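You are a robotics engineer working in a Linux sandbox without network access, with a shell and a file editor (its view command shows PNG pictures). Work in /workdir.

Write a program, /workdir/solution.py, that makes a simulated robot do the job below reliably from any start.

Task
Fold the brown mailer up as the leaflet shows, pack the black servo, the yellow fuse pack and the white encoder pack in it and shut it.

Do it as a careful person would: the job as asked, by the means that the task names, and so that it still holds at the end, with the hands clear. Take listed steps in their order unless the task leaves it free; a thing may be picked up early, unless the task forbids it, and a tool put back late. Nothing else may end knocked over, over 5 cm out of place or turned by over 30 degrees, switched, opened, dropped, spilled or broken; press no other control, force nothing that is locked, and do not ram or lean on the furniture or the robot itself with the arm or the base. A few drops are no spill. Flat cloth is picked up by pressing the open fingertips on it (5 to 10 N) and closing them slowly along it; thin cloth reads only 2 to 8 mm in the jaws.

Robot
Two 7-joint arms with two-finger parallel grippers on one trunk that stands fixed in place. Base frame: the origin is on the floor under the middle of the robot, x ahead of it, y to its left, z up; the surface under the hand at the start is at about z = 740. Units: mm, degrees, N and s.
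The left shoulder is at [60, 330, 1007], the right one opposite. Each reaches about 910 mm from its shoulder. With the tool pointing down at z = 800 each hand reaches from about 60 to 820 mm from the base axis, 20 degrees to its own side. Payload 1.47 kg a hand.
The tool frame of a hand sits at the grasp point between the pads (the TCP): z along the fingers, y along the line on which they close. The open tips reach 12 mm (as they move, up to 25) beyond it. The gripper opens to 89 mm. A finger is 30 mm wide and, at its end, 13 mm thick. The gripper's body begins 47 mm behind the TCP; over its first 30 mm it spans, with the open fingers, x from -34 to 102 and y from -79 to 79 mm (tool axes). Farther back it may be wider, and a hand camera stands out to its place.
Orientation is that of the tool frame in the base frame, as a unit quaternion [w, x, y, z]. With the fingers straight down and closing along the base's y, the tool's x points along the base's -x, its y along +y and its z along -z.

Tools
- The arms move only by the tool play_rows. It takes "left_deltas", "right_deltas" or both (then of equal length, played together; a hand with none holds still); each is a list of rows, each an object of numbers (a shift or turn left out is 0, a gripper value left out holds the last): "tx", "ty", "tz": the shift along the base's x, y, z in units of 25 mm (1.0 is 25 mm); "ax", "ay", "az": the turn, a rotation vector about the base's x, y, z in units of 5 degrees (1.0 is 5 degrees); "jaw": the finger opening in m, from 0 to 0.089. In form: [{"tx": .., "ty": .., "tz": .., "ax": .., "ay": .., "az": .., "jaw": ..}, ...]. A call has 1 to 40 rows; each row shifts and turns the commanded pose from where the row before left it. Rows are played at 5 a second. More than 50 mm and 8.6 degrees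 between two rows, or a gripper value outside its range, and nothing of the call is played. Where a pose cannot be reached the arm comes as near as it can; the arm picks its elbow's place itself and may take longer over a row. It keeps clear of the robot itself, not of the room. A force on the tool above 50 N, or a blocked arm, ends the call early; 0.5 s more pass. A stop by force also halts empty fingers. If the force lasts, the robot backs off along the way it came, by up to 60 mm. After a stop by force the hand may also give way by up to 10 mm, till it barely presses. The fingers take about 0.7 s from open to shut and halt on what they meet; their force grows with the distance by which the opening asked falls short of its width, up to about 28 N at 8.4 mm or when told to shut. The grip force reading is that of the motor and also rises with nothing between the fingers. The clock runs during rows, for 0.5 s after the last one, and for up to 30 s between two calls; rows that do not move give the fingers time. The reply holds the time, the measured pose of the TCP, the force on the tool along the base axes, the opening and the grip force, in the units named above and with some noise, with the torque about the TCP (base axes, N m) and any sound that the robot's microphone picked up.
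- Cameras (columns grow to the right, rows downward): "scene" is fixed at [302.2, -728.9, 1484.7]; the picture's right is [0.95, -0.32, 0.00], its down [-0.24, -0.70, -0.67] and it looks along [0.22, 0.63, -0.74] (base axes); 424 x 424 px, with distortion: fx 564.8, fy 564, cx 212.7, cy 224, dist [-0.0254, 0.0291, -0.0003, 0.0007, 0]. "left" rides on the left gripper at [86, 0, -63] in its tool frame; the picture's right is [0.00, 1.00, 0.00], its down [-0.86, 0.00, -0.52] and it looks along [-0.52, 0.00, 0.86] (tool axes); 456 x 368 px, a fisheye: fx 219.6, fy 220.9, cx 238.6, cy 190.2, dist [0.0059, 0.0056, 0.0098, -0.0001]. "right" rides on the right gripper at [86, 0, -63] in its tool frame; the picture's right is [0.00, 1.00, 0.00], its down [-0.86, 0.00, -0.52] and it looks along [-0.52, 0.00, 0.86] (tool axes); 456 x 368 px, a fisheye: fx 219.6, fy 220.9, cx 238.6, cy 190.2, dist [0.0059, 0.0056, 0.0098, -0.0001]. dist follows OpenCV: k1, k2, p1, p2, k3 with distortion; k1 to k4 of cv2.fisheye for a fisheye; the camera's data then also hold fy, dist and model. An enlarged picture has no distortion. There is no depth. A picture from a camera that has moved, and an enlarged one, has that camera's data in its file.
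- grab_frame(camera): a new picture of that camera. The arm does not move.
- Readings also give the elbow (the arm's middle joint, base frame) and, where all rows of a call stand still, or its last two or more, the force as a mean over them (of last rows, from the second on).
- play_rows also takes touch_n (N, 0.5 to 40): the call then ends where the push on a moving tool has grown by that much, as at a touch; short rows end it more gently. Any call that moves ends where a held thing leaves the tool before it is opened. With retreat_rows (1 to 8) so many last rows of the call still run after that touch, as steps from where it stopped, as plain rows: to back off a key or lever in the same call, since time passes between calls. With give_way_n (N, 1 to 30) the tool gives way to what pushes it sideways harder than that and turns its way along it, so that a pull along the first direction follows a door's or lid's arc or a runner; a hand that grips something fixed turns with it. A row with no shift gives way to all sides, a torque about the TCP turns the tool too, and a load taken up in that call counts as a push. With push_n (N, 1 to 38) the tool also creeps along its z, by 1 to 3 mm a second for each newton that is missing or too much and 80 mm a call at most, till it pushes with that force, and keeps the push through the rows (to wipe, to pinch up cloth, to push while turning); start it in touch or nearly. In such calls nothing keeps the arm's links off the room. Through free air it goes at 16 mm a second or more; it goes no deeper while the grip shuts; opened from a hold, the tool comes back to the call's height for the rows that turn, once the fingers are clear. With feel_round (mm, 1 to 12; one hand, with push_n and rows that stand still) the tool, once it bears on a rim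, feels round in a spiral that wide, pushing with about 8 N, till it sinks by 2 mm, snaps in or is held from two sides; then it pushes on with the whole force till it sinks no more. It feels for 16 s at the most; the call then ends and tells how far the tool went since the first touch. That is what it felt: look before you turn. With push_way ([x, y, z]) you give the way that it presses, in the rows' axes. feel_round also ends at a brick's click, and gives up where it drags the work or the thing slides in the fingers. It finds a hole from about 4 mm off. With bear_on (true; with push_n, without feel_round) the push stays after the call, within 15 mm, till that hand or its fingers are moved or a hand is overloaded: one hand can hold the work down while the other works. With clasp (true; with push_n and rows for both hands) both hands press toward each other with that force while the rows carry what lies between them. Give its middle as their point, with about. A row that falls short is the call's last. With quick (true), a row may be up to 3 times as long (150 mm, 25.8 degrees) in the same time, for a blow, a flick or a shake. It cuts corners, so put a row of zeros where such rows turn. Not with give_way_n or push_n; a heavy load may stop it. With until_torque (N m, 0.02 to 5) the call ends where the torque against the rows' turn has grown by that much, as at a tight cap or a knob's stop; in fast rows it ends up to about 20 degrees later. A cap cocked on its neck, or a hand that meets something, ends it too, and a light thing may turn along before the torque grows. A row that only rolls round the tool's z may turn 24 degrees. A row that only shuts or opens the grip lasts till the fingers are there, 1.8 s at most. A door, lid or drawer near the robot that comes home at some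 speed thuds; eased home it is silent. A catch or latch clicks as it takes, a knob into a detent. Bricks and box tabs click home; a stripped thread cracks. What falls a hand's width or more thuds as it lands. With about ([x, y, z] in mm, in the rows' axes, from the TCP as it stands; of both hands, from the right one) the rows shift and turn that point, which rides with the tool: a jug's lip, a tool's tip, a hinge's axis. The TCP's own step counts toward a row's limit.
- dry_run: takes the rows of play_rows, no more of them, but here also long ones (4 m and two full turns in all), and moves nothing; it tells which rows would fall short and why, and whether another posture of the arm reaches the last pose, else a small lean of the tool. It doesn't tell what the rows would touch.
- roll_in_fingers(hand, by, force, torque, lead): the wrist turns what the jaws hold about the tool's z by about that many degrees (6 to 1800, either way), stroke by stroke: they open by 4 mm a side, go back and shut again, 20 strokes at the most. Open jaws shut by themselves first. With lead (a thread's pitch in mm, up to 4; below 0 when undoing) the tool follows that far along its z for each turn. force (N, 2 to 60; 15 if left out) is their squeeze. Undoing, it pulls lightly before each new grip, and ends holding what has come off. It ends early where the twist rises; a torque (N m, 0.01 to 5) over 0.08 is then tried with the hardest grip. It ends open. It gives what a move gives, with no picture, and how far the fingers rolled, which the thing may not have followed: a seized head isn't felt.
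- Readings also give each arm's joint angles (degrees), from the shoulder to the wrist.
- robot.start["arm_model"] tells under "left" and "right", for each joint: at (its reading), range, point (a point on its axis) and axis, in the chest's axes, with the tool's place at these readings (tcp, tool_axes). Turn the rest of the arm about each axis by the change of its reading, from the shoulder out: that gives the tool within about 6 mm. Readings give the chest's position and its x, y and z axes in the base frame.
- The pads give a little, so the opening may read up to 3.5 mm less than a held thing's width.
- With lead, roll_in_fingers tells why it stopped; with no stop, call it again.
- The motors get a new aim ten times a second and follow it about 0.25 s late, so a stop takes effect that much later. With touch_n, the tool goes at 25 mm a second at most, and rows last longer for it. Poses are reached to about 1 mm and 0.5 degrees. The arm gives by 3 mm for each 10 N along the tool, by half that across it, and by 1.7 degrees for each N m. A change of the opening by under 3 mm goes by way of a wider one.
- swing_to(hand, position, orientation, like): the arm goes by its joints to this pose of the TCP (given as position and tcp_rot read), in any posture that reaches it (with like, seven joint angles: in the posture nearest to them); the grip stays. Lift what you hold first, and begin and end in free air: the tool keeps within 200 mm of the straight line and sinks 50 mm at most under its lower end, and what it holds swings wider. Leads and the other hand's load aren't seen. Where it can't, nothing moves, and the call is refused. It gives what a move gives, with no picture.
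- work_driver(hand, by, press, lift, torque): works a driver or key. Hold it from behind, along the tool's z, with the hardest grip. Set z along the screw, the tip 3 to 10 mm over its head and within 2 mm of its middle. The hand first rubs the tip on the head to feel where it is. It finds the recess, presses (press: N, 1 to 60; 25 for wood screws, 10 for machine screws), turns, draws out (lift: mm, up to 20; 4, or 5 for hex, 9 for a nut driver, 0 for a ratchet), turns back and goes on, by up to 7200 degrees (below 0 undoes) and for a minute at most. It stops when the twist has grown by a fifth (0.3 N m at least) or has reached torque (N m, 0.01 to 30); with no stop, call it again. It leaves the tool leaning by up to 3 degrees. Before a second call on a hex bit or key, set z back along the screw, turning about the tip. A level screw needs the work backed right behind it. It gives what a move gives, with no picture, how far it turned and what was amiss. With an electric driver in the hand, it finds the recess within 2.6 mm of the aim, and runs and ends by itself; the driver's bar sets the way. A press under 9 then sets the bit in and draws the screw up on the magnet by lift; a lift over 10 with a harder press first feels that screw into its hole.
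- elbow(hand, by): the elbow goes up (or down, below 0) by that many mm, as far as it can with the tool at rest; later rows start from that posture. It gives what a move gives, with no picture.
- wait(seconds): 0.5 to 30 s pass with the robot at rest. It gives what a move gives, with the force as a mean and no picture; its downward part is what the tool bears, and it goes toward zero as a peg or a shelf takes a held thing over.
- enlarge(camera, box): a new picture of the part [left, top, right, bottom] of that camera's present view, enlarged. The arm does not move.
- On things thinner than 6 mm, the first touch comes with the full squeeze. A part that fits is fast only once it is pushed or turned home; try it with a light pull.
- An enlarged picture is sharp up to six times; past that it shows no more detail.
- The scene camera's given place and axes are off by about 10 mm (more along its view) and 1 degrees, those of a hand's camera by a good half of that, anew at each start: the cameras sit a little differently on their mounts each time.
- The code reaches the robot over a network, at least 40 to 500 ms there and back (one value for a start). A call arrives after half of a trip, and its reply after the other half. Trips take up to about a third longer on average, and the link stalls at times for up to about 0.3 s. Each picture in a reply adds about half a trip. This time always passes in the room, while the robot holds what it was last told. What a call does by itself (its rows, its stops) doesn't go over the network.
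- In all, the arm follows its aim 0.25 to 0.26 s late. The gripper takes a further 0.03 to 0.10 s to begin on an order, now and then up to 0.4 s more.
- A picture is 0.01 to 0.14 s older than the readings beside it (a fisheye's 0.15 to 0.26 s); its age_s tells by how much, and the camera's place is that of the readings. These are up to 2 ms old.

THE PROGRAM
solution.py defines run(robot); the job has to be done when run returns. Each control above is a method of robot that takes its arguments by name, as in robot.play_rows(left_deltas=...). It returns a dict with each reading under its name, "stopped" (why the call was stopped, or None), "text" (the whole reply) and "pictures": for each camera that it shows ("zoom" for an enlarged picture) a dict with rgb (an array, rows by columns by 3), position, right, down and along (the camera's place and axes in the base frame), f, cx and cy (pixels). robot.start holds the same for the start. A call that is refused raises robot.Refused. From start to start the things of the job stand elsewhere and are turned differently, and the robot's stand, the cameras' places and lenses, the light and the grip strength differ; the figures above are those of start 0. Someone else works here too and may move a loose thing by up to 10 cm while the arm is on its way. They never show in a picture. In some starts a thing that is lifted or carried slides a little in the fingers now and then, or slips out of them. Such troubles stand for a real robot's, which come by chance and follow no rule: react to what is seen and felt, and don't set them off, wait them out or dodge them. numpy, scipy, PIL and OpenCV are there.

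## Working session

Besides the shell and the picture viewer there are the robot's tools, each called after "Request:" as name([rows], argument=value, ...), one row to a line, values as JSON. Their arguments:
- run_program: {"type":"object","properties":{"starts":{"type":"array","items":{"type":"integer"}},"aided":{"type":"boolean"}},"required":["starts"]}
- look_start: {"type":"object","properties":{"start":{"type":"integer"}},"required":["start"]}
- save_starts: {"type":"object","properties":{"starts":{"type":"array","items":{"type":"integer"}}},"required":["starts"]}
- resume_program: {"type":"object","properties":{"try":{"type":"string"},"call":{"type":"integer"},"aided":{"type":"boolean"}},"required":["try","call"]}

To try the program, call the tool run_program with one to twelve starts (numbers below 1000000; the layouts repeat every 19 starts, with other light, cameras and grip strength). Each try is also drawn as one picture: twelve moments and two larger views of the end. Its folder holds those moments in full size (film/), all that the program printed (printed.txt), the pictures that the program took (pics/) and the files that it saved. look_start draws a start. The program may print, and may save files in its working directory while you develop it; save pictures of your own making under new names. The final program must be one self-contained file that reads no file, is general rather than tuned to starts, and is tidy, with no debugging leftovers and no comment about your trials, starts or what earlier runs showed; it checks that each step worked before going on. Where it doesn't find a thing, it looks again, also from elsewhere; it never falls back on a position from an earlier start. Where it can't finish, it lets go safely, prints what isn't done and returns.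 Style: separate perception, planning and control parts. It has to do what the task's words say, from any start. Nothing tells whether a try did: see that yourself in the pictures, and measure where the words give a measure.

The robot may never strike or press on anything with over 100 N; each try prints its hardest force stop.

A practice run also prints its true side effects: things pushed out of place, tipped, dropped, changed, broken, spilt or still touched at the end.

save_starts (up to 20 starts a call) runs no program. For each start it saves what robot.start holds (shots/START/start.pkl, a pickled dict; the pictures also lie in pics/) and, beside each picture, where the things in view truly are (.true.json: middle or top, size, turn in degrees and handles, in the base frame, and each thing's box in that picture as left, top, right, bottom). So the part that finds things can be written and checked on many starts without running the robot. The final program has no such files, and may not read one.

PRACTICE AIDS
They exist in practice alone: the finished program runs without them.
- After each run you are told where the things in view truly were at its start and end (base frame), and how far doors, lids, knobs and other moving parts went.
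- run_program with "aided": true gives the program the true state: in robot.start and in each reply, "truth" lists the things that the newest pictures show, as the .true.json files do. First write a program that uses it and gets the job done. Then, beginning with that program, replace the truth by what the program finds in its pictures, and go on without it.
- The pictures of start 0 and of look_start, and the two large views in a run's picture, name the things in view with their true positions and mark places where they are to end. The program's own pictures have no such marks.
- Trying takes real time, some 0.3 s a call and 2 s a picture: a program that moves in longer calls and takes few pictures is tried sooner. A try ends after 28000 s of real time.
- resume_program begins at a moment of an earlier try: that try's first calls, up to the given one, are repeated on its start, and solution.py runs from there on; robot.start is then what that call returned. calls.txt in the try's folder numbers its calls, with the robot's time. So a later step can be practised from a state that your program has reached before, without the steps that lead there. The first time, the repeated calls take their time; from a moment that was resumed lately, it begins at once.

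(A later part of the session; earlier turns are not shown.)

View /workdir/tmp/a.png

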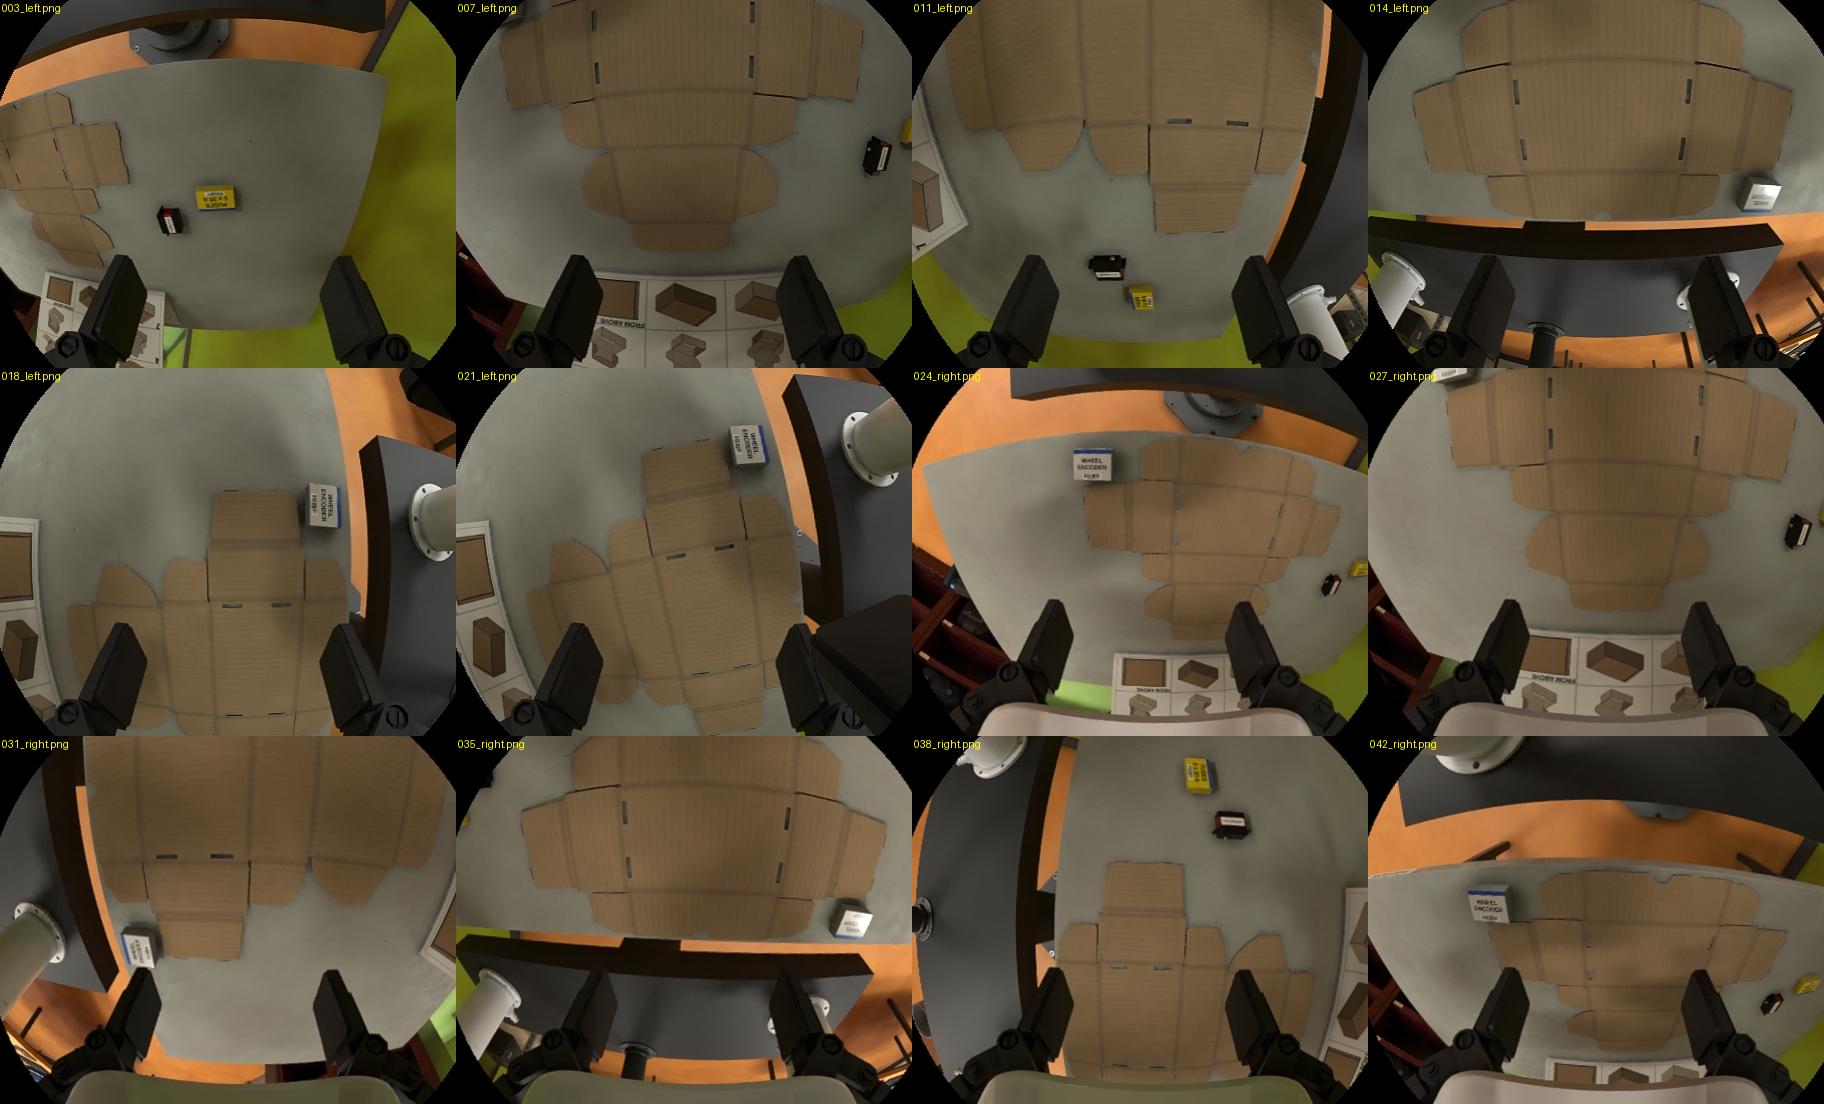

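```bash
cd /workdir && ls && ls tools tmp old && cat tools/lib0.py tools/lib1.py
```

```text
old
pics
runs
shots
solution.py
start0
tmp
tools
old:
s1.py
s2.py
s3.py
s4.py
s5.py
s6.py

tmp:
a.png
b.png
c1.py
e.py
g.py
s1.py
s2.py
s3.py
s4.py
s5.py
s6.py
scenes0.png
scenes12.png

tools:
chk.py
last.sh
lib0.py
lib1.py
mk.sh
mont.py
rect.py
summ.py
import numpy as np, pickle, json, time
from scipy.spatial.transform import Rotation as Rot
np.set_printoptions(precision=1,suppress=True,linewidth=200)
def q2R(q): return Rot.from_quat([q[1],q[2],q[3],q[0]]).as_matrix()
def R2q(R):
    q=Rot.from_matrix(R).as_quat(); return [float(q[3]),float(q[0]),float(q[1]),float(q[2])]
def rot(ax,deg): 
    ax=np.array(ax,float); return Rot.from_rotvec(ax/np.linalg.norm(ax)*np.radians(deg)).as_matrix()
def unit(v): v=np.array(v,float); return v/np.linalg.norm(v)
def frame(z,x=None,y=None):
    z=unit(z)
    if x is not None:
        x=np.array(x,float); x=unit(x-z*(x@z)); y=np.cross(z,x)
    else:
        y=np.array(y,float); y=unit(y-z*(y@z)); x=np.cross(y,z)
    return np.column_stack([x,y,z])
DOWN=frame([0,0,-1],[-1,0,0])
class Bot:
    def __init__(s,robot):
        s.robot=robot; s.r=robot.start; s.cmd={}; s.sync()
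    def sync(s):
        for h in ('left','right'): s.cmd[h]=s.pose(h)
    def pose(s,h): return np.array(s.r[h+'_position'],float), q2R(s.r[h+'_tcp_rot'])
    def force(s,h): return np.array(s.r[h+'_contact_force'],float)
    def rows(s,h,ps,step=40,ang=8,n=None):
        """ps: list of (p,R,jaw) waypoints"""
        out=[]; p0,R0=s.cmd[h]
        for w in ps:
            p1,R1=np.array(w[0],float),w[1]
            rv=Rot.from_matrix(R1@R0.T).as_rotvec(degrees=True); d=p1-p0
            k=n or max(1,int(np.ceil(max(np.linalg.norm(d)/step,np.linalg.norm(rv)/ang))))
            r=dict(tx=d[0]/25/k,ty=d[1]/25/k,tz=d[2]/25/k,ax=rv[0]/5/k,ay=rv[1]/5/k,az=rv[2]/5/k)
            if len(w)>2 and w[2] is not None: r['jaw']=w[2]/1000
            out+=[dict(r) for _ in range(k)]; p0,R0=p1,R1
        return out
    def path(s,h,ps,step=40,ang=8,still=0,sync=False,**kw):
        if sync: s.cmd[h]=s.pose(h)
        rows=s.rows(h,ps,step,ang)+[{}]*still
        for i in range(0,len(rows),40):
            s.r=s.robot.play_rows(**{h+'_deltas':rows[i:i+40]},**kw)
            if s.r['stopped']: break
        if s.r['stopped'] and 'held thing left' in s.r['stopped'] and not kw:
            s.cmd[h]=s.pose(h); print('   (held thing left)',h,s.r['stopped'][:22])
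            if len(ps)==1: return s.path(h,ps,step,ang,still)
        s.cmd[h]=(np.array(ps[-1][0],float),ps[-1][1]) if not s.r['stopped'] else s.pose(h)
        e=np.linalg.norm(s.pose(h)[0]-s.cmd[h][0])
        odd=[l for l in s.r['text'].split('\n') if not l.startswith(('left','right','chest','clock','truth','stops so far')) and 'as much as was asked' not in l]
        if e>13: odd=[l for l in s.r['text'].split('\n') if 'joints allow' not in l and not l.startswith(('left_','right_','chest','clock','truth','stops so far'))]
        if e>13 or odd: print('!!',h,'off %.0f'%e,[l[:300] for l in odd])
        if e>16: s.cmd[h]=s.pose(h)
        return s.r
    def go(s,h,p,R,jaw=None,**kw): return s.path(h,[(p,R,jaw)],**kw)
    def show(s,h,tag=''):
        print(tag,'t%.0f'%s.r['clock'],h[0],s.pose(h)[0],'F',s.force(h),'w',s.r[h+'_gripper_width'],s.r['stopped'] or '',s.r.get('sound',''))
    def zoom(s,cam,P,half):
        c=s.robot.start['pictures'][cam] if cam=='scene' else s.robot.grab_frame(camera=cam)['pictures'][cam]
        u,v=project(c,np.array(P,float)[None])[0]; H,W=c['rgb'].shape[:2]
        hx=half; hy=half*H/W
        u=np.clip(u,hx,W-hx); v=np.clip(v,hy,H-hy)
        return s.robot.enlarge(camera=cam,box=[int(u-hx),int(v-hy),int(u+hx),int(v+hy)])
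def project(c,P):
    d=P-np.array(c['position']); X=d@np.array(c['right']); Y=d@np.array(c['down']); Z=d@np.array(c['along'])
    fy=c.get('fy',c['f'])
    if c.get('model')=='fisheye':
        r=np.hypot(X,Y)+1e-9; t=np.arctan2(r,Z); k=c['dist']; td=t*(1+k[0]*t**2+k[1]*t**4+k[2]*t**6+k[3]*t**8)
        x,y=X/r*td,Y/r*td
    else:
        x,y=X/Z,Y/Z
        if 'dist' in c:
            k=c['dist']; r2=x*x+y*y; g=1+k[0]*r2+k[1]*r2**2+k[4]*r2**3
            x,y=x*g+2*k[2]*x*y+k[3]*(r2+2*x*x),y*g+k[2]*(r2+2*y*y)+2*k[3]*x*y
    return np.stack([c['f']*x+c['cx'],fy*y+c['cy']],-1)
def yawR(deg): return rot([0,0,1],deg)@DOWN
def tipz(w): return float(np.interp(w,[0,15,30,45,60,75,89],[24.3,25.2,25.0,23.7,21.0,17.3,12.2]))
SH={'left':'L','right':'R','front':'f','back':'b','wall':'w','ear':'e','outer':'o','inner':'i','top':'t','lid':'lid','wing':'g','tuck':'tuck','flap':''}
def angles(r):
    o=[]
    for t in sorted(r.get('truth',[]),key=lambda t:t['name']):
        if 'now' in t and abs(t['now'])>0.6: o.append('%s=%.0f'%(''.join(SH[w] for w in t['name'].split()[2:]),t['now']))
        elif t['name']=='brown mailer': o.append('M%s/%s/%s'%(','.join('%.0f'%x for x in t['centre']),t['yaw'],t['tilt']))
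    return ' '.join(o)
def tell(b,h,tag=''):
    r=b.r; F=r.get(h+'_mean force',r[h+'_contact_force'])
    print(tag,h[0],b.pose(h)[0],'F',np.array(F),'w',r[h+'_gripper_width'],(r['stopped'] or '')[:60],[v for k,v in r.items() if 'sound' in k or 'hear' in k] or '',angles(r))
def mailer(b):
    t=[t for t in b.r['truth'] if t['name']=='brown mailer'][0]; return np.array(t['centre'])
def ang(b,name): 
    t=[t['now'] for t in b.r['truth'] if t['name']=='brown mailer '+name]; return t[0] if t else None
def mfine(b):
    T0={t['name']:np.array(t.get('pivot',t.get('centre',t.get('top')))) for t in b.robot.start['truth'] if 'mailer' in t['name']}
    d=[np.array(t.get('pivot',t.get('centre',t.get('top'))))-T0[t['name']] for t in b.r['truth'] if t['name'] in T0]
    return np.mean(d,0)[:2]
def both(b,tag='',off=np.zeros(3)):
    r=b.r; print(tag,'R',b.pose('right')[0]+off,np.array(r.get('right_mean force',r['right_contact_force'])),r['right_gripper_width'],'L',b.pose('left')[0],np.array(r.get('left_mean force',r['left_contact_force'])),mfine(b),angles(r))
def bear(b,h,n,side=(0,0)):
    sh=np.zeros(2)
    for k in range(4):
        rows=[dict(tx=sh[0]/75,ty=sh[1]/75)]*3+[{}]*(6 if k==0 else 3)
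        b.r=b.robot.play_rows(**{h+'_deltas':rows},push_n=n,push_way=[0,0,-1],bear_on=True)
        F=np.array(b.r[h+'_mean force']); e=F[:2]-side
        pass
        if np.linalg.norm(e)<1.5: break
        sh=e*0.5
    b.cmd[h]=b.pose(h)
X,Y,Z=np.eye(3)
HG={'fw':(None,(-56,0),Y),'bw':(None,(56,0),-Y),'lid':('bw',(119,0),-Y),'tuck':('lid',(229,0),-Y)}
for S,s in (('L',1),('R',-1)):
    HG.update({S+'fe':('fw',(0,85*s),X*s),S+'be':('bw',(0,85*s),X*s),S+'ow':(None,(0,88*s),X*s),S+'wt':(S+'ow',(0,151.5*s),X*s),S+'iw':(S+'wt',(0,158.5*s),X*s),S+'lidg':('lid',(0,77*s),X*s)})
def fk(name,A):
    if name is None: return np.eye(3),np.zeros(3)
    par,p,ax=HG[name]; R,t=fk(par,A); p=np.array([p[0],p[1],1.4]); Q=rot(ax,A.get(name,0))
    return R@Q,R@(p-Q@p)+t
def support(R,n,w=0):
    """offset from TCP of the fingertip's foremost point along n (blended)"""
    l=R.T@n
    return R@np.array([15*np.clip(l[0]/0.1,-1,1),(6.5+w/2)*np.clip(l[1]/0.1,-1,1),tipz(w)])
class Box:
    def __init__(s,b): s.b=b; s.A={}; s.update()
    def update(s):
        for t in s.b.r.get('truth',[]):
            if t['name']=='brown mailer': s.o=np.array([t['centre'][0],t['centre'][1],740.]); s.R=rot(Z,t['yaw']+90)
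            elif 'now' in t: s.A[''.join(SH[w] for w in t['name'].split()[2:])]=t['now']
        return s
    def P(s,p): return s.o+s.R@np.array(p,float)
    def on(s,name,p,**A):
        R,t=fk(name,{**s.A,**A}); return s.P(R@np.array(p,float)+t),s.R@R
    def hand(s,z,x): return s.R@frame(z,x)
def lean(du,dv):
    """tool z for a hand whose wrist leans du, dv degrees toward +u, +v"""
    return unit([-np.tan(np.radians(du)),-np.tan(np.radians(dv)),-1])
def camdir(deg): return np.array([np.cos(np.radians(deg)),np.sin(np.radians(deg)),0])
def turn_to(b,h,p,R,jaw=None):
    """go to pose, yawing the allowed way round"""
    def yaw(R):
        x=Rot.align_vectors([-Z],[R[:,2]])[0].as_matrix()@R[:,0]; a=np.degrees(np.arctan2(-x[1],-x[0]))
        return (a+35)%360-35 if h=='left' else -((-a+35)%360-35)
    p0,R0=b.cmd[h]; a0,a1=yaw(R0),yaw(R)
    if abs(a1-a0)>120:
        b.path(h,[(p0+(p-p0)*f,yawR(a0+(a1-a0)*f),jaw) for f in (0.33,0.67)]+[(p,R,jaw)],ang=8.4)
    else: b.go(h,p,R,jaw)
def press(b,h,P,R,n=22,w=0):
    off=support(R,-Z,w)
    turn_to(b,h,P+[0,0,90]-off,R,w)
    b.go(h,P+[0,0,8]-off,R)
    b.go(h,P-[0,0,8]-off,R,step=3,touch_n=3)
    bear(b,h,n)
def up(b,h,d=80,jaw=None):
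    b.cmd[h]=b.pose(h); p,R=b.pose(h); b.go(h,p+[0,0,d],R,jaw); b.cmd[h]=b.pose(h)
def shot(b,P=None,half=60):
    b.robot.enlarge(camera='scene',box=[247-half,250-half,247+half,250+half])
def seq(b,h,f,angs,step=15,ang=8,still=0,**kw):
    pts=[]
    for a0,a1 in zip(angs,angs[1:]):
        n=max(2,int(abs(a1-a0)/8)+1); pts+=[f(a) for a in np.linspace(a0,a1,n)[1:]]
    b.path(h,pts,step=step,ang=ang,still=still,**kw)
def tt(b,h,tag):
    r=b.r; print(tag,h[0],b.pose(h)[0],np.array(r.get(h+'_mean force',r[h+'_contact_force'])),'w%.0f'%r[h+'_gripper_width'],(r['stopped'] or '')[:70],angles(r))
def press(b,h,P,R,n=22,w=0,hi=90):
    off=support(R,-Z,w)
    turn_to(b,h,P+[0,0,hi]-off,R,w)
    b.go(h,P+[0,0,8]-off,R)
    b.go(h,P-[0,0,8]-off,R,step=3,touch_n=3)
    bear(b,h,n)
def drag(b,B,h,goal):
    for k in range(3):
        B.update(); d=np.array([goal[0],goal[1],740])-B.o
        if np.linalg.norm(d)<4: break
        R=B.hand(-Z,X); P=B.P([0,0,3+tipz(50)])
        turn_to(b,h,P+[0,0,30],R,50); b.go(h,P+[0,0,6],R); b.go(h,P-[0,0,10],R,step=3,touch_n=3)
        n=int(np.linalg.norm(d)/6)+2; yaw=np.degrees(np.arctan2(B.R[1,0],B.R[0,0]))
        b.r=b.robot.play_rows(**{h+'_deltas':[{}]*6+[dict(tx=d[0]/25/n,ty=d[1]/25/n,az=-yaw/5/n)]*n+[{}]*2},push_n=14,push_way=[0,0,-1]); b.sync(); tt(b,h,'drag')
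        up(b,h,30)
    B.update()
```

```bash
cd /workdir && for i in 1 2 3 4 5 6; do echo "#### s$i"; cat old/s$i.py; done; echo; cat tmp/e.py
```

```text
#### s1
def stage1(b,B):
    b.go('right',[400,-250,900],DOWN,0)
    turn_to(b,'left',np.array([550,0,900]),yawR(180),50)
    b.robot.grab_frame(camera='left')
    drag(b,B,'left',(465,-20))
    # pre-fold the back hinge: right holds the back wall, left lifts the front edge
    up(b,'left',80,40)
    turn_to(b,'left',B.P([-160,60,120]),DOWN,40)
    press(b,'right',B.P([98,-15,3]),B.hand(lean(5,-15),X)); B.update(); b.robot.grab_frame(camera='right')
    def f(a):
        R=B.hand(lean(-35,10),-X); r=175
        p=B.P([56-r*np.cos(np.radians(a)),25,r*np.sin(np.radians(a))])
        return p+R[:,2]*16-R@np.array([-15,0,tipz(40)]),R
    p,R=f(0); b.go('left',p+[-25,0,40],R); b.go('left',p+[-25,0,-3],R); b.go('left',p+[-3,0,-3],R)
    seq(b,'left',f,[0,72],step=20,still=3); tt(b,'left','pre')
    seq(b,'left',f,[72,35,72,25],step=30,still=3); tt(b,'left','pre')
    p,R=f(25); b.go('left',p+[-30,0,0],R)
    up(b,'right',30); b.go('right',B.P([98,-200,150]),b.pose('right')[1],still=3); tt(b,'right','free'); B.update()
    shot(b,half=110)
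#### s2
def cam(deg,s=1):
    return np.array([-np.cos(np.radians(deg)),-s*np.sin(np.radians(deg)),0])
def ip(a,k,v): return float(np.interp(a,k,v))
def tiltfix(b,B):
    B.update(); tilt=[t for t in b.r['truth'] if t['name']=='brown mailer'][0]['tilt']
    B.o=B.o-B.R@X*56*(1-np.cos(np.radians(tilt))); return tilt
def look(b,B,*cams):
    for c in cams: b.robot.grab_frame(camera=c)
    b.r=b.robot.wait(seconds=0.5); B.update()
def frontpose(B,a):
    R=B.hand(lean(ip(a,[0,60,120],[-30,-30,-23]),20),-X); p,Q=B.on('fw',[-119 if a<58 else -107,25,0],fw=a)
    return p+(R[:,2]*13 if a<58 else 0)-support(R,Q[:,2] if a>58 else B.R@X,0),R
def stage2(b,B):
    tiltfix(b,B); b.sync()
    b.go('left',B.P([-170,25,60]),B.hand(lean(-30,20),-X),0)
    R=B.hand(lean(12,0),X); off=support(R,-Z,50)*[1,0,1]
    b.go('right',B.P([46,-15,80])-off,R,50); b.go('right',B.P([46,-15,6])-off,R); b.go('right',B.P([46,-15,-4])-off,R,step=3,touch_n=3); bear(b,'right',17); B.update(); tt(b,'right','down')
    f=lambda a:frontpose(B,a)
    p,R=f(0); b.go('left',p+[-25,0,30],R); b.go('left',p+[-25,0,-3],R); b.go('left',p+[-3,0,-3],R)
    seq(b,'left',f,[0,130])
    for a0,a1 in ((130,144),(144,149),(149,153)):
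        seq(b,'left',f,[a0,a1],step=2.5,still=3); tt(b,'left',a1)
    b.r=b.robot.wait(seconds=5); tt(b,'left','top')
    seq(b,'left',f,[150,66]); p,R=f(66); b.go('left',p+[-20,0,80],R); tt(b,'left','rel')
    up(b,'right',90)
def flaphold(b,B,h):
    s=1 if h=='left' else -1
    R=B.hand(lean(0,20*s),Y*s); off=support(R,-Z,70)*[0,1,1]; P=B.P([0,200*s,3])
    turn_to(b,h,P+[0,0,130]-off,R,70); b.go(h,P+[0,0,8]-off,R); b.go(h,P-[0,0,8]-off,R,step=3,touch_n=3); bear(b,h,16); B.update(); tt(b,h,'flaphold')
def backpose(B,a):
    R=B.hand(lean(0,-45),-Y); p,Q=B.on('bw',[56+195,-50,0],bw=a); n=Q[:,2]
    if a<90:
        d=R[:,2]; m=unit(np.cross(Q[:,0],d)); m*=np.sign(m@n)
        return B.on('bw',[56+195,-72,0],bw=a)[0]+d*30-support(R,m),R
    return p-support(R,n),R
def stage3(b,B):
    b.go('right',B.P([100,-230,200]),b.pose('right')[1],0)
    b.go('left',B.P([-100,200,170]),DOWN); look(b,B,'right')
    if tiltfix(b,B)>3: print('TILTED')
    flaphold(b,B,'left')
    g=lambda a:backpose(B,a)
    p,R=g(18); turn_to(b,'right',p-R[:,2]*60,R,0); b.go('right',p,R)
    seq(b,'right',g,[18,90],step=25,still=3); tt(b,'right',90)
    seq(b,'right',g,[90,136],step=25,still=20); tt(b,'right',136)
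    seq(b,'right',g,[136,62],step=30); p,R=g(62); b.go('right',p-R[:,2]*70,R); tt(b,'right','rel')
    up(b,'left',110)
#### s3
def side(h): return (1,'L') if h=='left' else (-1,'R')
def fwpose(B,h,a):
    s,S=side(h); p,Q=B.on('fw',[-56-27,s*45,1.4],fw=a)
    R=Q@frame([1,-s*np.tan(np.radians(22)),0],[0,s,0]); return p-R[:,2]*24.3,R
def fwhold(b,B,h):
    p,R=fwpose(B,h,B.A['fw']); turn_to(b,h,p-R[:,2]*75,R,40); b.go(h,p,R,step=15)
    b.path(h,[(p,R,0)],still=2); p,R=fwpose(B,h,88); b.go(h,p-[0,0,1],R,ang=3,still=3); tt(b,h,'fwhold'); B.update()
def bepose(B,h,a):
    s,S=side(h); k=[0,45,90,165]
    R=B.hand(lean(ip(a,k,[-22,-32,-27,-20]),s*ip(a,k,[35,35,25,15])),cam(ip(a,k,[90,75,50,35]),s))
    p,Q=B.on(S+'be',[56+24,s*(85+40),0],**{S+'be':a}); return p-support(R,Q[:,2]),R
def fepose(B,h,a):
    s,S=side(h); k=[0,90,165]
    R=B.hand(lean(ip(a,k,[-12,-8,0]),s*ip(a,k,[15,15,15])),cam(ip(a,k,[90,50,35]),s))
    p,Q=B.on(S+'fe',[-56-24,s*(85+40),0],**{S+'fe':a}); return p-support(R,Q[:,2]),R
def ears(b,B,h):
    s,S=side(h)
    p,R=bepose(B,h,0); p=p+B.R@X*14; out=B.R@np.array([0,s*55,45])
    turn_to(b,h,p+out+B.R@np.array([0,s*30,60]),R,0); look(b,B,h); b.go(h,p+out,R); b.go(h,p,R,step=15); tt(b,h,'be0')
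    f=lambda a:bepose(B,h,a)
    for k in range(1):
        seq(b,h,f,[0 if k==0 else 70,168],step=12,still=15)
        seq(b,h,f,[165,70],step=15,still=1)
    f=lambda a:fepose(B,h,a)
    p,R=f(0); p=p-B.R@X*14; b.path(h,[(bepose(B,h,70)[0]+B.R@np.array([-15,s*25,60]),R),(p+[0,0,60],R),(p,R)],step=25)
    for k in range(1):
        seq(b,h,f,[0 if k==0 else 70,165],step=12,still=15)
        seq(b,h,f,[165,70],step=15,still=1)
    b.go(h,f(70)[0]+B.R@np.array([0,s*40,70]),R); tt(b,h,'ears')
def release(b,h,d=80):
    p,R=b.pose(h); b.cmd[h]=(p,R); b.path(h,[(p,R,35)],still=1); b.go(h,p-R[:,2]*d,R)
#### s4
def lidpose(B,h,**A):
    s,S=side(h); p,Q=B.on('lid',[56+159,s*41,1.4],**A)
    R=Q@frame([-1,-s,0],[1,-s,0]); return p-R[:,2]*24.3,R
def lidhold(b,B,h,to=89):
    B.update(); p,R=lidpose(B,h); turn_to(b,h,p-R[:,2]*90,R,50); b.go(h,p,R,step=20); b.path(h,[(p,R,0)],still=2); tt(b,h,'lidpinch')
    a=B.A['bw']; seq(b,h,lambda a:lidpose(B,h,bw=a),[a,to],step=12,still=3); tt(b,h,'lidhold'); B.update()
def turned(B,pose,P,ax,deg):
    Q=rot(B.R@ax,deg); c=B.P(P); return c+Q@(pose[0]-c),Q@pose[1]
def chainpose(B,h,a):
    s,S=side(h); k=[15,60,90]
    R=B.hand(lean(ip(a,k,[0,-8,-14]),s*ip(a,k,[30,28,3])),cam(ip(a,k,[70,40,12]),s)); u=ip(a,k,[-25,-20,-12])
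    A={S+'ow':a,S+'wt':0,S+'iw':0}
    if a<60:
        p,Q=B.on(S+'iw',[u,s*222.5,0],**A); d=R[:,2]; m=unit(np.cross(B.R@X,d)); m*=np.sign(m[2])
        return p+d*22-support(R,m),R
    p,Q=B.on(S+'iw',[u,s*200,0],**A); return p-support(R,Q[:,2]),R
def rollpose(B,h,a):
    s,S=side(h); R=B.hand(lean(-14,0),cam(ip(a,[0,60],[12,0]),s))
    p,Q=B.on(S+'iw',[0,s*200,0],**{S+'ow':91,S+'wt':a/2,S+'iw':a/2}); return p+B.R@Y*s*(6.5+30)-R[:,2]*tipz(60)+[0,0,2],R
def straddle(B,h,a):
    s,S=side(h); R=B.hand(lean(-14,0),-X); t=np.radians(180-a)
    vi=79.6-43*np.sin(t); z=66-45*np.cos(t); vo=ip(a,[100,125],[100,90]); w=vo-vi
    return B.P([0,s*(vi+vo)/2,z+2])-R[:,2]*tipz(w),R,w
def raise_side(b,B,h,H):
    s,S=side(h); base=b.cmd[H]
    p,R=chainpose(B,h,19); p=p+B.R@Y*s*8
    turn_to(b,h,p-R[:,2]*90+B.R@Y*s*10,R,0)
    b.path(H,[turned(B,base,[0,-88*s,0],X*s,t) for t in (4.5,9)],still=2); tt(b,H,'tilt')
    b.go(h,p,R); b.go(h,*chainpose(B,h,31),step=8,still=1)
    b.path(H,[turned(B,base,[0,-88*s,0],X*s,t) for t in (4.5,0)],still=2); tt(b,H,'down')
    seq(b,h,lambda a:chainpose(B,h,a),[31,90],step=15,still=2); tt(b,h,90)
def strad(B,h,t,r,vo=90):
    s,S=side(h); R=B.hand(lean(-10,0),-X); t=np.radians(t)
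    vi=81.1-r*np.sin(t)-1.4*np.cos(t); z=64-r*np.cos(t)+1.4*np.sin(t); w=vo-vi
    return B.P([0,s*(vi+vo)/2,z+2.6])-R[:,2]*tipz(w),R,w
def roll(b,B,h):
    s,S=side(h)
    p,R=rollpose(B,h,-15); b.go(h,p,R,60,step=8)
    seq(b,h,lambda a:rollpose(B,h,a),[-15,85],step=10,still=2); tt(b,h,'r85')
    for a in (100,125):
        b.go(h,*straddle(B,h,a),step=6); tt(b,h,a)
    for t,r in ((35,52),(23,56),(10,51.5)):
        b.go(h,*strad(B,h,t,r),step=4); tt(b,h,t)
    p,R,w=strad(B,h,0,51); b.go(h,p,R,0,still=3); tt(b,h,'sq')
    b.path(h,[(p,R,30)],still=1); tt(b,h,'open'); b.go(h,p+[0,0,70],R); tt(b,h,'up')
    P=B.P([-5,83*s,68])-support(R,-Z,0)*[1,0,1]
    b.go(h,P+[0,0,10],R,0,still=2); b.go(h,P+[0,0,-12],R,step=2,touch_n=14); tt(b,h,'touch'); up(b,h,50)
def txt(b): return [l[:200] for l in b.r['text'].split('\n') if not l.startswith(('left','right','chest','clock','truth','stops so'))]
#### s5
def wingpose(B,h,a):
    s,S=side(h); psi=np.radians(ip(a,[0,90,165],[-5,25,48])); t=np.radians(35)
    R=B.hand([np.cos(t)*np.sin(psi),-s*np.cos(t)*np.cos(psi),-np.sin(t)],Z)
    p,Q=B.on(S+'lidg',[182,s*(77+40),0],**{S+'lidg':a}); return p-support(R,Q[:,2]),R
def wing(b,B,h,peak=165):
    s,S=side(h); f=lambda a:wingpose(B,h,a)
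    p,R=f(0); p=p+B.R@X*16
    turn_to(b,h,p-R[:,2]*60,R,0); look(b,B,h); b.go(h,p,R,step=20); tt(b,h,'w0')
    seq(b,h,f,[0,peak],step=12,still=15); tt(b,h,'wpeak')
    seq(b,h,f,[peak,70],step=15,still=1); p,R=f(70); b.go(h,p-R[:,2]*50,R); tt(b,h,'wing')
def tuckpose(B,h,**A):
    s,S=side(h); p,Q=B.on('tuck',[229+30,s*38,1.4],**A)
    R=Q@frame([-1,-s,0],[1,-s,0]); return p-R[:,2]*24.3,R
def sidepose(B,h,ln=-30):
    s,S=side(h); R=B.hand(lean(ln,0),-X); return B.P([-18,s*84.7,40])-R[:,2]*25,R
def sidehold(b,B,h):
    p,R=sidepose(B,h); turn_to(b,h,p-R[:,2]*70,R,32); b.go(h,p,R,step=15); b.path(h,[(p,R,0)],still=1); b.go(h,p-[0,0,1],R); tt(b,h,'sidehold'); B.update()
def tuckbend(b,B,h):
    p,R=tuckpose(B,h,lid=1,tuck=0); b.path(h,[(*b.cmd[h],30)],still=1); b.go(h,p,R,step=10); b.path(h,[(p,R,0)],still=2); tt(b,h,'tuckpinch')
    f=lambda t:tuckpose(B,h,lid=ip(t,[0,100],[1,-6]),tuck=t)
    seq(b,h,f,[0,50],step=15,still=1); tt(b,h,50); seq(b,h,f,[50,102],step=15,still=12); tt(b,h,102)
    seq(b,h,f,[102,48],step=15,still=1); tt(b,h,48); release(b,h,60); tt(b,h,'tuck')
#### s6
def chord(B,h,F,K,v=0):
    """hand whose inner fingertip edges are at F and K (u,z in the box frame)"""
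    s,S=side(h); d=K-F; w=np.linalg.norm(d); d=d/w
    R=B.hand([d[1],0,-d[0]],-s*Y); m=(F+K)/2
    return B.P([m[0],v,m[1]])-R[:,2]*tipz(w),R,w
def uz(name,u,**A):
    Q,t=fk(name,A); return (Q@np.array([u,0,0])+t)[[0,2]]
def shut(b,B,h):
    bw=86; t0=B.A['tuck']; r=38; TH=110
    def push(lid,th):
        F=uz('tuck',229+r,bw=bw,lid=lid,tuck=th)+[6.5*np.clip((96-lid-th)/8,0,1),0]; return chord(B,h,F,F+[ip(th,[92,TH],[62,48]),0])
    def vee(lid,th=TH): return chord(B,h,uz('tuck',229+r,bw=bw,lid=lid,tuck=th),uz('lid',229-r,bw=bw,lid=lid))
    def go(f,k0,k1,tag,step=8):
        k0=np.array(k0,float);k1=np.array(k1,float); n=int(np.abs(k1-k0).max()/6)+1
        b.path(h,[f(*(k0+(k1-k0)*t)) for t in np.arange(1,n+1)/n],step=step,still=1); tt(b,h,tag+str(k1))
    p,R,w=push(1,t0-16); turn_to(b,h,p+[0,0,40],R,w); look(b,B,h); b.go(h,p,R)
    go(push,(1,t0-16),(1,t0),'p'); go(push,(1,t0),(10,90),'p'); go(push,(10,90),(36,TH),"p")
    b.path(h,[vee(36)],still=2); tt(b,h,'vee')
    go(vee,(36,),(55,),'v'); go(vee,(55,),(76,),'v')
    K=uz('lid',229-r,bw=bw,lid=76); F0=uz('tuck',229+r,bw=bw,lid=76,tuck=TH); F1=np.array([-68,78.])
    b.path(h,[chord(B,h,F0+(F1-F0)*t,K) for t in (.25,.5,.75,1)],step=6,still=2); tt(b,h,'open')
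    for lid in (83,90,96):
        K=uz('lid',229-r,bw=bw,lid=lid); b.go(h,*chord(B,h,np.array([-68,K[1]+0.]),K),step=4,still=2); tt(b,h,lid)
    b.r=b.robot.wait(seconds=3); up(b,h,8); tt(b,h,'up8'); up(b,h,60); b.r=b.robot.wait(seconds=3); tt(b,h,'up'); b.r=b.robot.wait(seconds=20); tt(b,h,'20s')

def run(robot):
    b=Bot(robot); B=Box(b); c=B.o
    def snap(h): robot.grab_frame(camera=h)
    for h,s in (('left',1),('right',-1)):
        b.go(h,[330,260*s,980],DOWN,89)
    for h,s in (('left',1),('right',-1)):
        snap(h)
        for p,R in (([c[0]+120,c[1]+20*s,930],DOWN),([c[0]+60,c[1]+120*s,900],yawR(90*s)),([c[0]-40,c[1],900],yawR(180*s)),([c[0]+20,c[1]-100*s,930],yawR(90*s))):
            if p[2]==930 and p[0]<c[0]+50: R=rot(X,-30*s)@R
            turn_to(b,h,np.array(p),R); b.r=robot.wait(seconds=0.5); snap(h)
        turn_to(b,h,np.array([260,200*s,900.]),DOWN); b.r=robot.wait(seconds=0.5); snap(h)
        b.go(h,[330,330*s,980],DOWN)
    robot.grab_frame(camera='scene')
```

```bash
cd /workdir && cat tools/chk.py tools/rect.py tools/mont.py tmp/c1.py
```

```text
"""offline clearance and reach checks"""
import sys; sys.path.insert(0,'/workdir/tools')
exec(open('/workdir/tools/lib0.py').read()); exec(open('/workdir/tools/lib1.py').read())
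import cv2
from scipy.optimize import least_squares
def mir(P,su=1,sv=1): return [(u*su,v*sv) for u,v in P]
EAR=[(117,85),(115.3,112),(101,137),(62.5,137),(59.3,134),(59.3,85)]
WING=[(122,77),(124,88),(131,99),(142,111),(156,122),(169,130.5),(204,130.5),(222.5,77)]
def rc(u0,u1,v0,v1): return [(u0,v0),(u1,v0),(u1,v1),(u0,v1)]
POLY={None:rc(-56,56,-88,88),'fw':rc(-119,-56,-85,85),'bw':rc(56,119,-85,85),'lid':rc(119,229,-77,77),'tuck':[(229,-72),(266,-72),(280,-66),(286,-52),(286,52),(280,66),(266,72),(229,72)]}
for S,s in (('L',1),('R',-1)):
    POLY.update({S+'fe':mir(EAR,-1,s),S+'be':mir(EAR,1,s),S+'lidg':mir(WING,1,s),S+'ow':mir(rc(-58,58,88,151.5),1,s),S+'wt':mir(rc(-55,55,151.5,158.5),1,s),
      S+'iw':mir([(-54,158.5),(54,158.5),(51,219),(41,219),(41,222.5),(19,222.5),(19,219),(-19,219),(-19,222.5),(-41,222.5),(-41,219),(-51,219)],1,s)})
def samp(P):
    P=np.array(P,float); o=[]
    for a,b in zip(P,np.roll(P,-1,0)):
        n=int(np.linalg.norm(b-a)/2)+1; o+=list(a+(b-a)*np.arange(n)[:,None]/n)
    lo,hi=P.min(0),P.max(0)
    o+=[(u,v) for u in np.arange(lo[0]+2,hi[0],4) for v in np.arange(lo[1]+2,hi[1],4) if cv2.pointPolygonTest(P.astype(np.float32),(u,v),False)>0]
    o=np.array(o); return np.c_[o,np.full(len(o),1.4)]
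PTS={k:samp(p) for k,p in POLY.items()}
def parts(w):
    t=tipz(w); B={}
    for n,s in (('+',1),('-',-1)):
        B['pad'+n]=([-15,s*w/2,t-38],[15,s*(w/2+6.5),t]); B['back'+n]=([-8,s*(w/2+6.5),t-48],[8,s*(w/2+13),t-9])
        B['link'+n]=([-12,s*(w/2+2),t-68],[12,s*(w/2+30),t-50]); B['horn'+n]=([-6,s*50,-88],[6,s*86,-44])
    B['body']=([-20,-50,-78],[28,50,-48]); B['body2']=([-37,-45,-152],[37,45,-78]); B['box']=([-56,-17,-118],[-33,17,-82])
    B['cam']=([72,-15,-98],[102,15,-60]); B['stalk']=([36,-8,-125],[80,8,-95]); B['wrist']=([-42,-42,-290],[42,42,-152])
    return {k:(np.minimum(*v),np.maximum(*v)) for k,v in B.items()}
def sd(P,lo,hi):
    q=np.maximum(lo-P,P-hi); return np.linalg.norm(np.maximum(q,0),axis=1)+np.minimum(q.max(1),0)
def hpts(p,R,w,d=8):
    o={}
    for k,(lo,hi) in parts(w).items():
        g=np.stack(np.meshgrid(*[np.linspace(a,b,int((b-a)/d)+2) for a,b in zip(lo,hi)]),-1).reshape(-1,3)
        g=g[(np.isclose(g,lo)|np.isclose(g,hi)).any(1)]; o[k]=g@R.T+p
    return o
def clear(p,R,w,A,other=None,T=None):
    """p,R in box frame (z=0 table)"""
    o={}; PB=parts(w)
    for n,P in PTS.items():
        Q,t=fk(n,A); W=P@Q.T+t
        if T is not None: W=W@T[0].T+T[1]
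        L=(W-p)@R
        for k,(lo,hi) in PB.items(): o[(k,n or 'base')]=sd(L,lo,hi).min()-1.4
    for k,g in hpts(p,R,w,200).items(): o[(k,'table')]=g[:,2].min()
    if other is not None:
        for k2,g in hpts(*other).items():
            L=(g-p)@R
            for k,(lo,hi) in PB.items(): o[(k,'O.'+k2)]=sd(L,lo,hi).min()
    return o
def report(tag,o,th=8,tho=30):
    s=sorted((d,k) for k,d in o.items() if d<(tho if k[1].startswith('O.') else th))
    print(tag,' '.join('%s/%s:%.0f'%(k[0],k[1],d) for d,k in s[:8]))
AM=pickle.load(open('/workdir/shots/9/start.pkl','rb'))['arm_model']
def armfk(h,q):
    m=AM[h]; R=np.eye(3); t=np.zeros(3); pts=[]
    for i in range(7):
        p=np.array(m['point'][i]); pts.append(R@p+t); Q=rot(m['axis'][i],q[i]-m['at'][i]); t=t+R@(p-Q@p); R=R@Q
    return R@np.array(m['tcp'])+t+[0,0,1007],R@np.array(m['tool_axes']).T,np.array(pts)+[0,0,1007]
def ik(h,p,R,q0=None):
    m=AM[h]; lo,hi=np.array(m['range']).T; q0=np.array(m['at']) if q0 is None else q0; home=np.array(m['at'])
    def f(q):
        a,Q,pts=armfk(h,q); return np.r_[a-p,Rot.from_matrix(Q@R.T).as_rotvec(degrees=True)*3,0.01*(q-home)[:6],0.03*max(0,1050-pts[3][2])]
    r=least_squares(f,np.clip(q0,lo+1,hi-1),bounds=(lo,hi),max_nfev=60); return np.linalg.norm(r.fun[:6]),r.x
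def reach(h,p,R):
    best=None
    for q7 in (-150,-50,50,150):
        q0=np.array(AM[h]['at']); q0[6]=q7; e,q=ik(h,p,R,q0)
        if best is None or e<best[0]-0.2: best=(e,q)
    return best
class FB(Box):
    def __init__(s,**A): s.o=np.zeros(3); s.R=np.eye(3); s.A=A
def natural(h,p,R,sw=15):
    """q4,q6,q7 for an elbow-up posture swung out by sw"""
    m=AM[h]; s=1 if h=='left' else -1; S=np.array([60,330*s,1007.]); q=np.array(m['at'],float)
    def f(q):
        a,Q,pts=armfk(h,q); d=unit(pts[4]-S); up=unit(Z-d*d[2]); out=np.cross(up,d)*s; e=pts[3]-S
        return np.r_[a-p,Rot.from_matrix(Q@R.T).as_rotvec(degrees=True)*3,np.degrees(np.arctan2(e@out,e@up))-sw,0.02*q[4]]
    best=None
    for q7 in (-120,0,120):
        q0=q.copy(); q0[6]=q7; r=least_squares(f,q0,max_nfev=40); x=(r.x+180)%360-180; x[3]=r.x[3]
        c=r.cost+1e-3*abs(x[4])
        if best is None or c<best[0]: best=(c,x,np.linalg.norm(r.fun[:6]))
        if best[2]<0.5 and abs(best[1][4])<90: break
    return best[1],best[2]
def cam(deg,s=1):
    """camera heading: 0 toward robot, + toward the box's middle"""
    return np.array([-np.cos(np.radians(deg)),-s*np.sin(np.radians(deg)),0])
import sys; sys.path.insert(0,'/workdir/tools')
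from lib0 import *
import cv2
from PIL import Image
def loadpic(path):
    c=json.load(open(path.replace('.png','.json'))); c['rgb']=np.array(Image.open(path).convert('RGB')); return c
def rect(c,x0,x1,y0,y1,s=1.0,z=740.):
    xs=np.arange(x1,x0,-1/s); ys=np.arange(y1,y0,-1/s)
    Y,X=np.meshgrid(ys,xs); P=np.stack([X,Y,np.full_like(X,z)],-1).reshape(-1,3)
    uv=project(c,P).reshape(*X.shape,2).astype(np.float32)
    return cv2.remap(c['rgb'],uv[...,0],uv[...,1],cv2.INTER_LINEAR)
import sys
from PIL import Image, ImageDraw
out=sys.argv[1]; n=int(sys.argv[2]); fs=sys.argv[3:]
ims=[Image.open(f).convert('RGB') for f in fs]
w=max(i.width for i in ims);h=max(i.height for i in ims)
W=Image.new('RGB',(w*n,h*((len(ims)+n-1)//n)))
for i,im in enumerate(ims):
    ImageDraw.Draw(im).text((2,2),fs[i].split('/')[-1],fill=(255,255,0))
    W.paste(im,((i%n)*w,(i//n)*h))
W.save(out)
exec(open('/workdir/tools/chk.py').read())
for i in (2,3,4,5): exec(open('/workdir/tmp/s%d.py'%i).read())
T=dict(fw=87,bw=87,lid=1,Lfe=90,Lbe=90,Rfe=90,Rbe=90,Low=90,Lwt=90,Liw=90,Row=90,Rwt=90,Riw=90)
B=FB(**T); O=np.array([490,0,740])
H=(*lidpose(B,'right'),3)
for a in (0,30,60,90,120,150,168):
    p,R=wingpose(B,'left',a); report('%d %s'%(a,p),clear(p,R,0,{**T,'Llidg':a},H),th=12,tho=60); print('    ',*natural('left',p+O,R))
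report('diag',clear(*lidpose(B,'left'),3,{**T,'Llidg':93}),th=12)
for l,t in ((0,0),(0,45),(-10,90),(-20,110),(-25,125),(-25,135)):
    A={**T,'Llidg':93,'Rlidg':93,'lid':l,'tuck':t}; p,R=tuckpose(B,'left',**A); report('%d %d %s'%(l,t,p),clear(p,R,3,A),th=15); print('    ',*natural('left',p+O,R))
print(np.array(AM['left']['range']).T)
```

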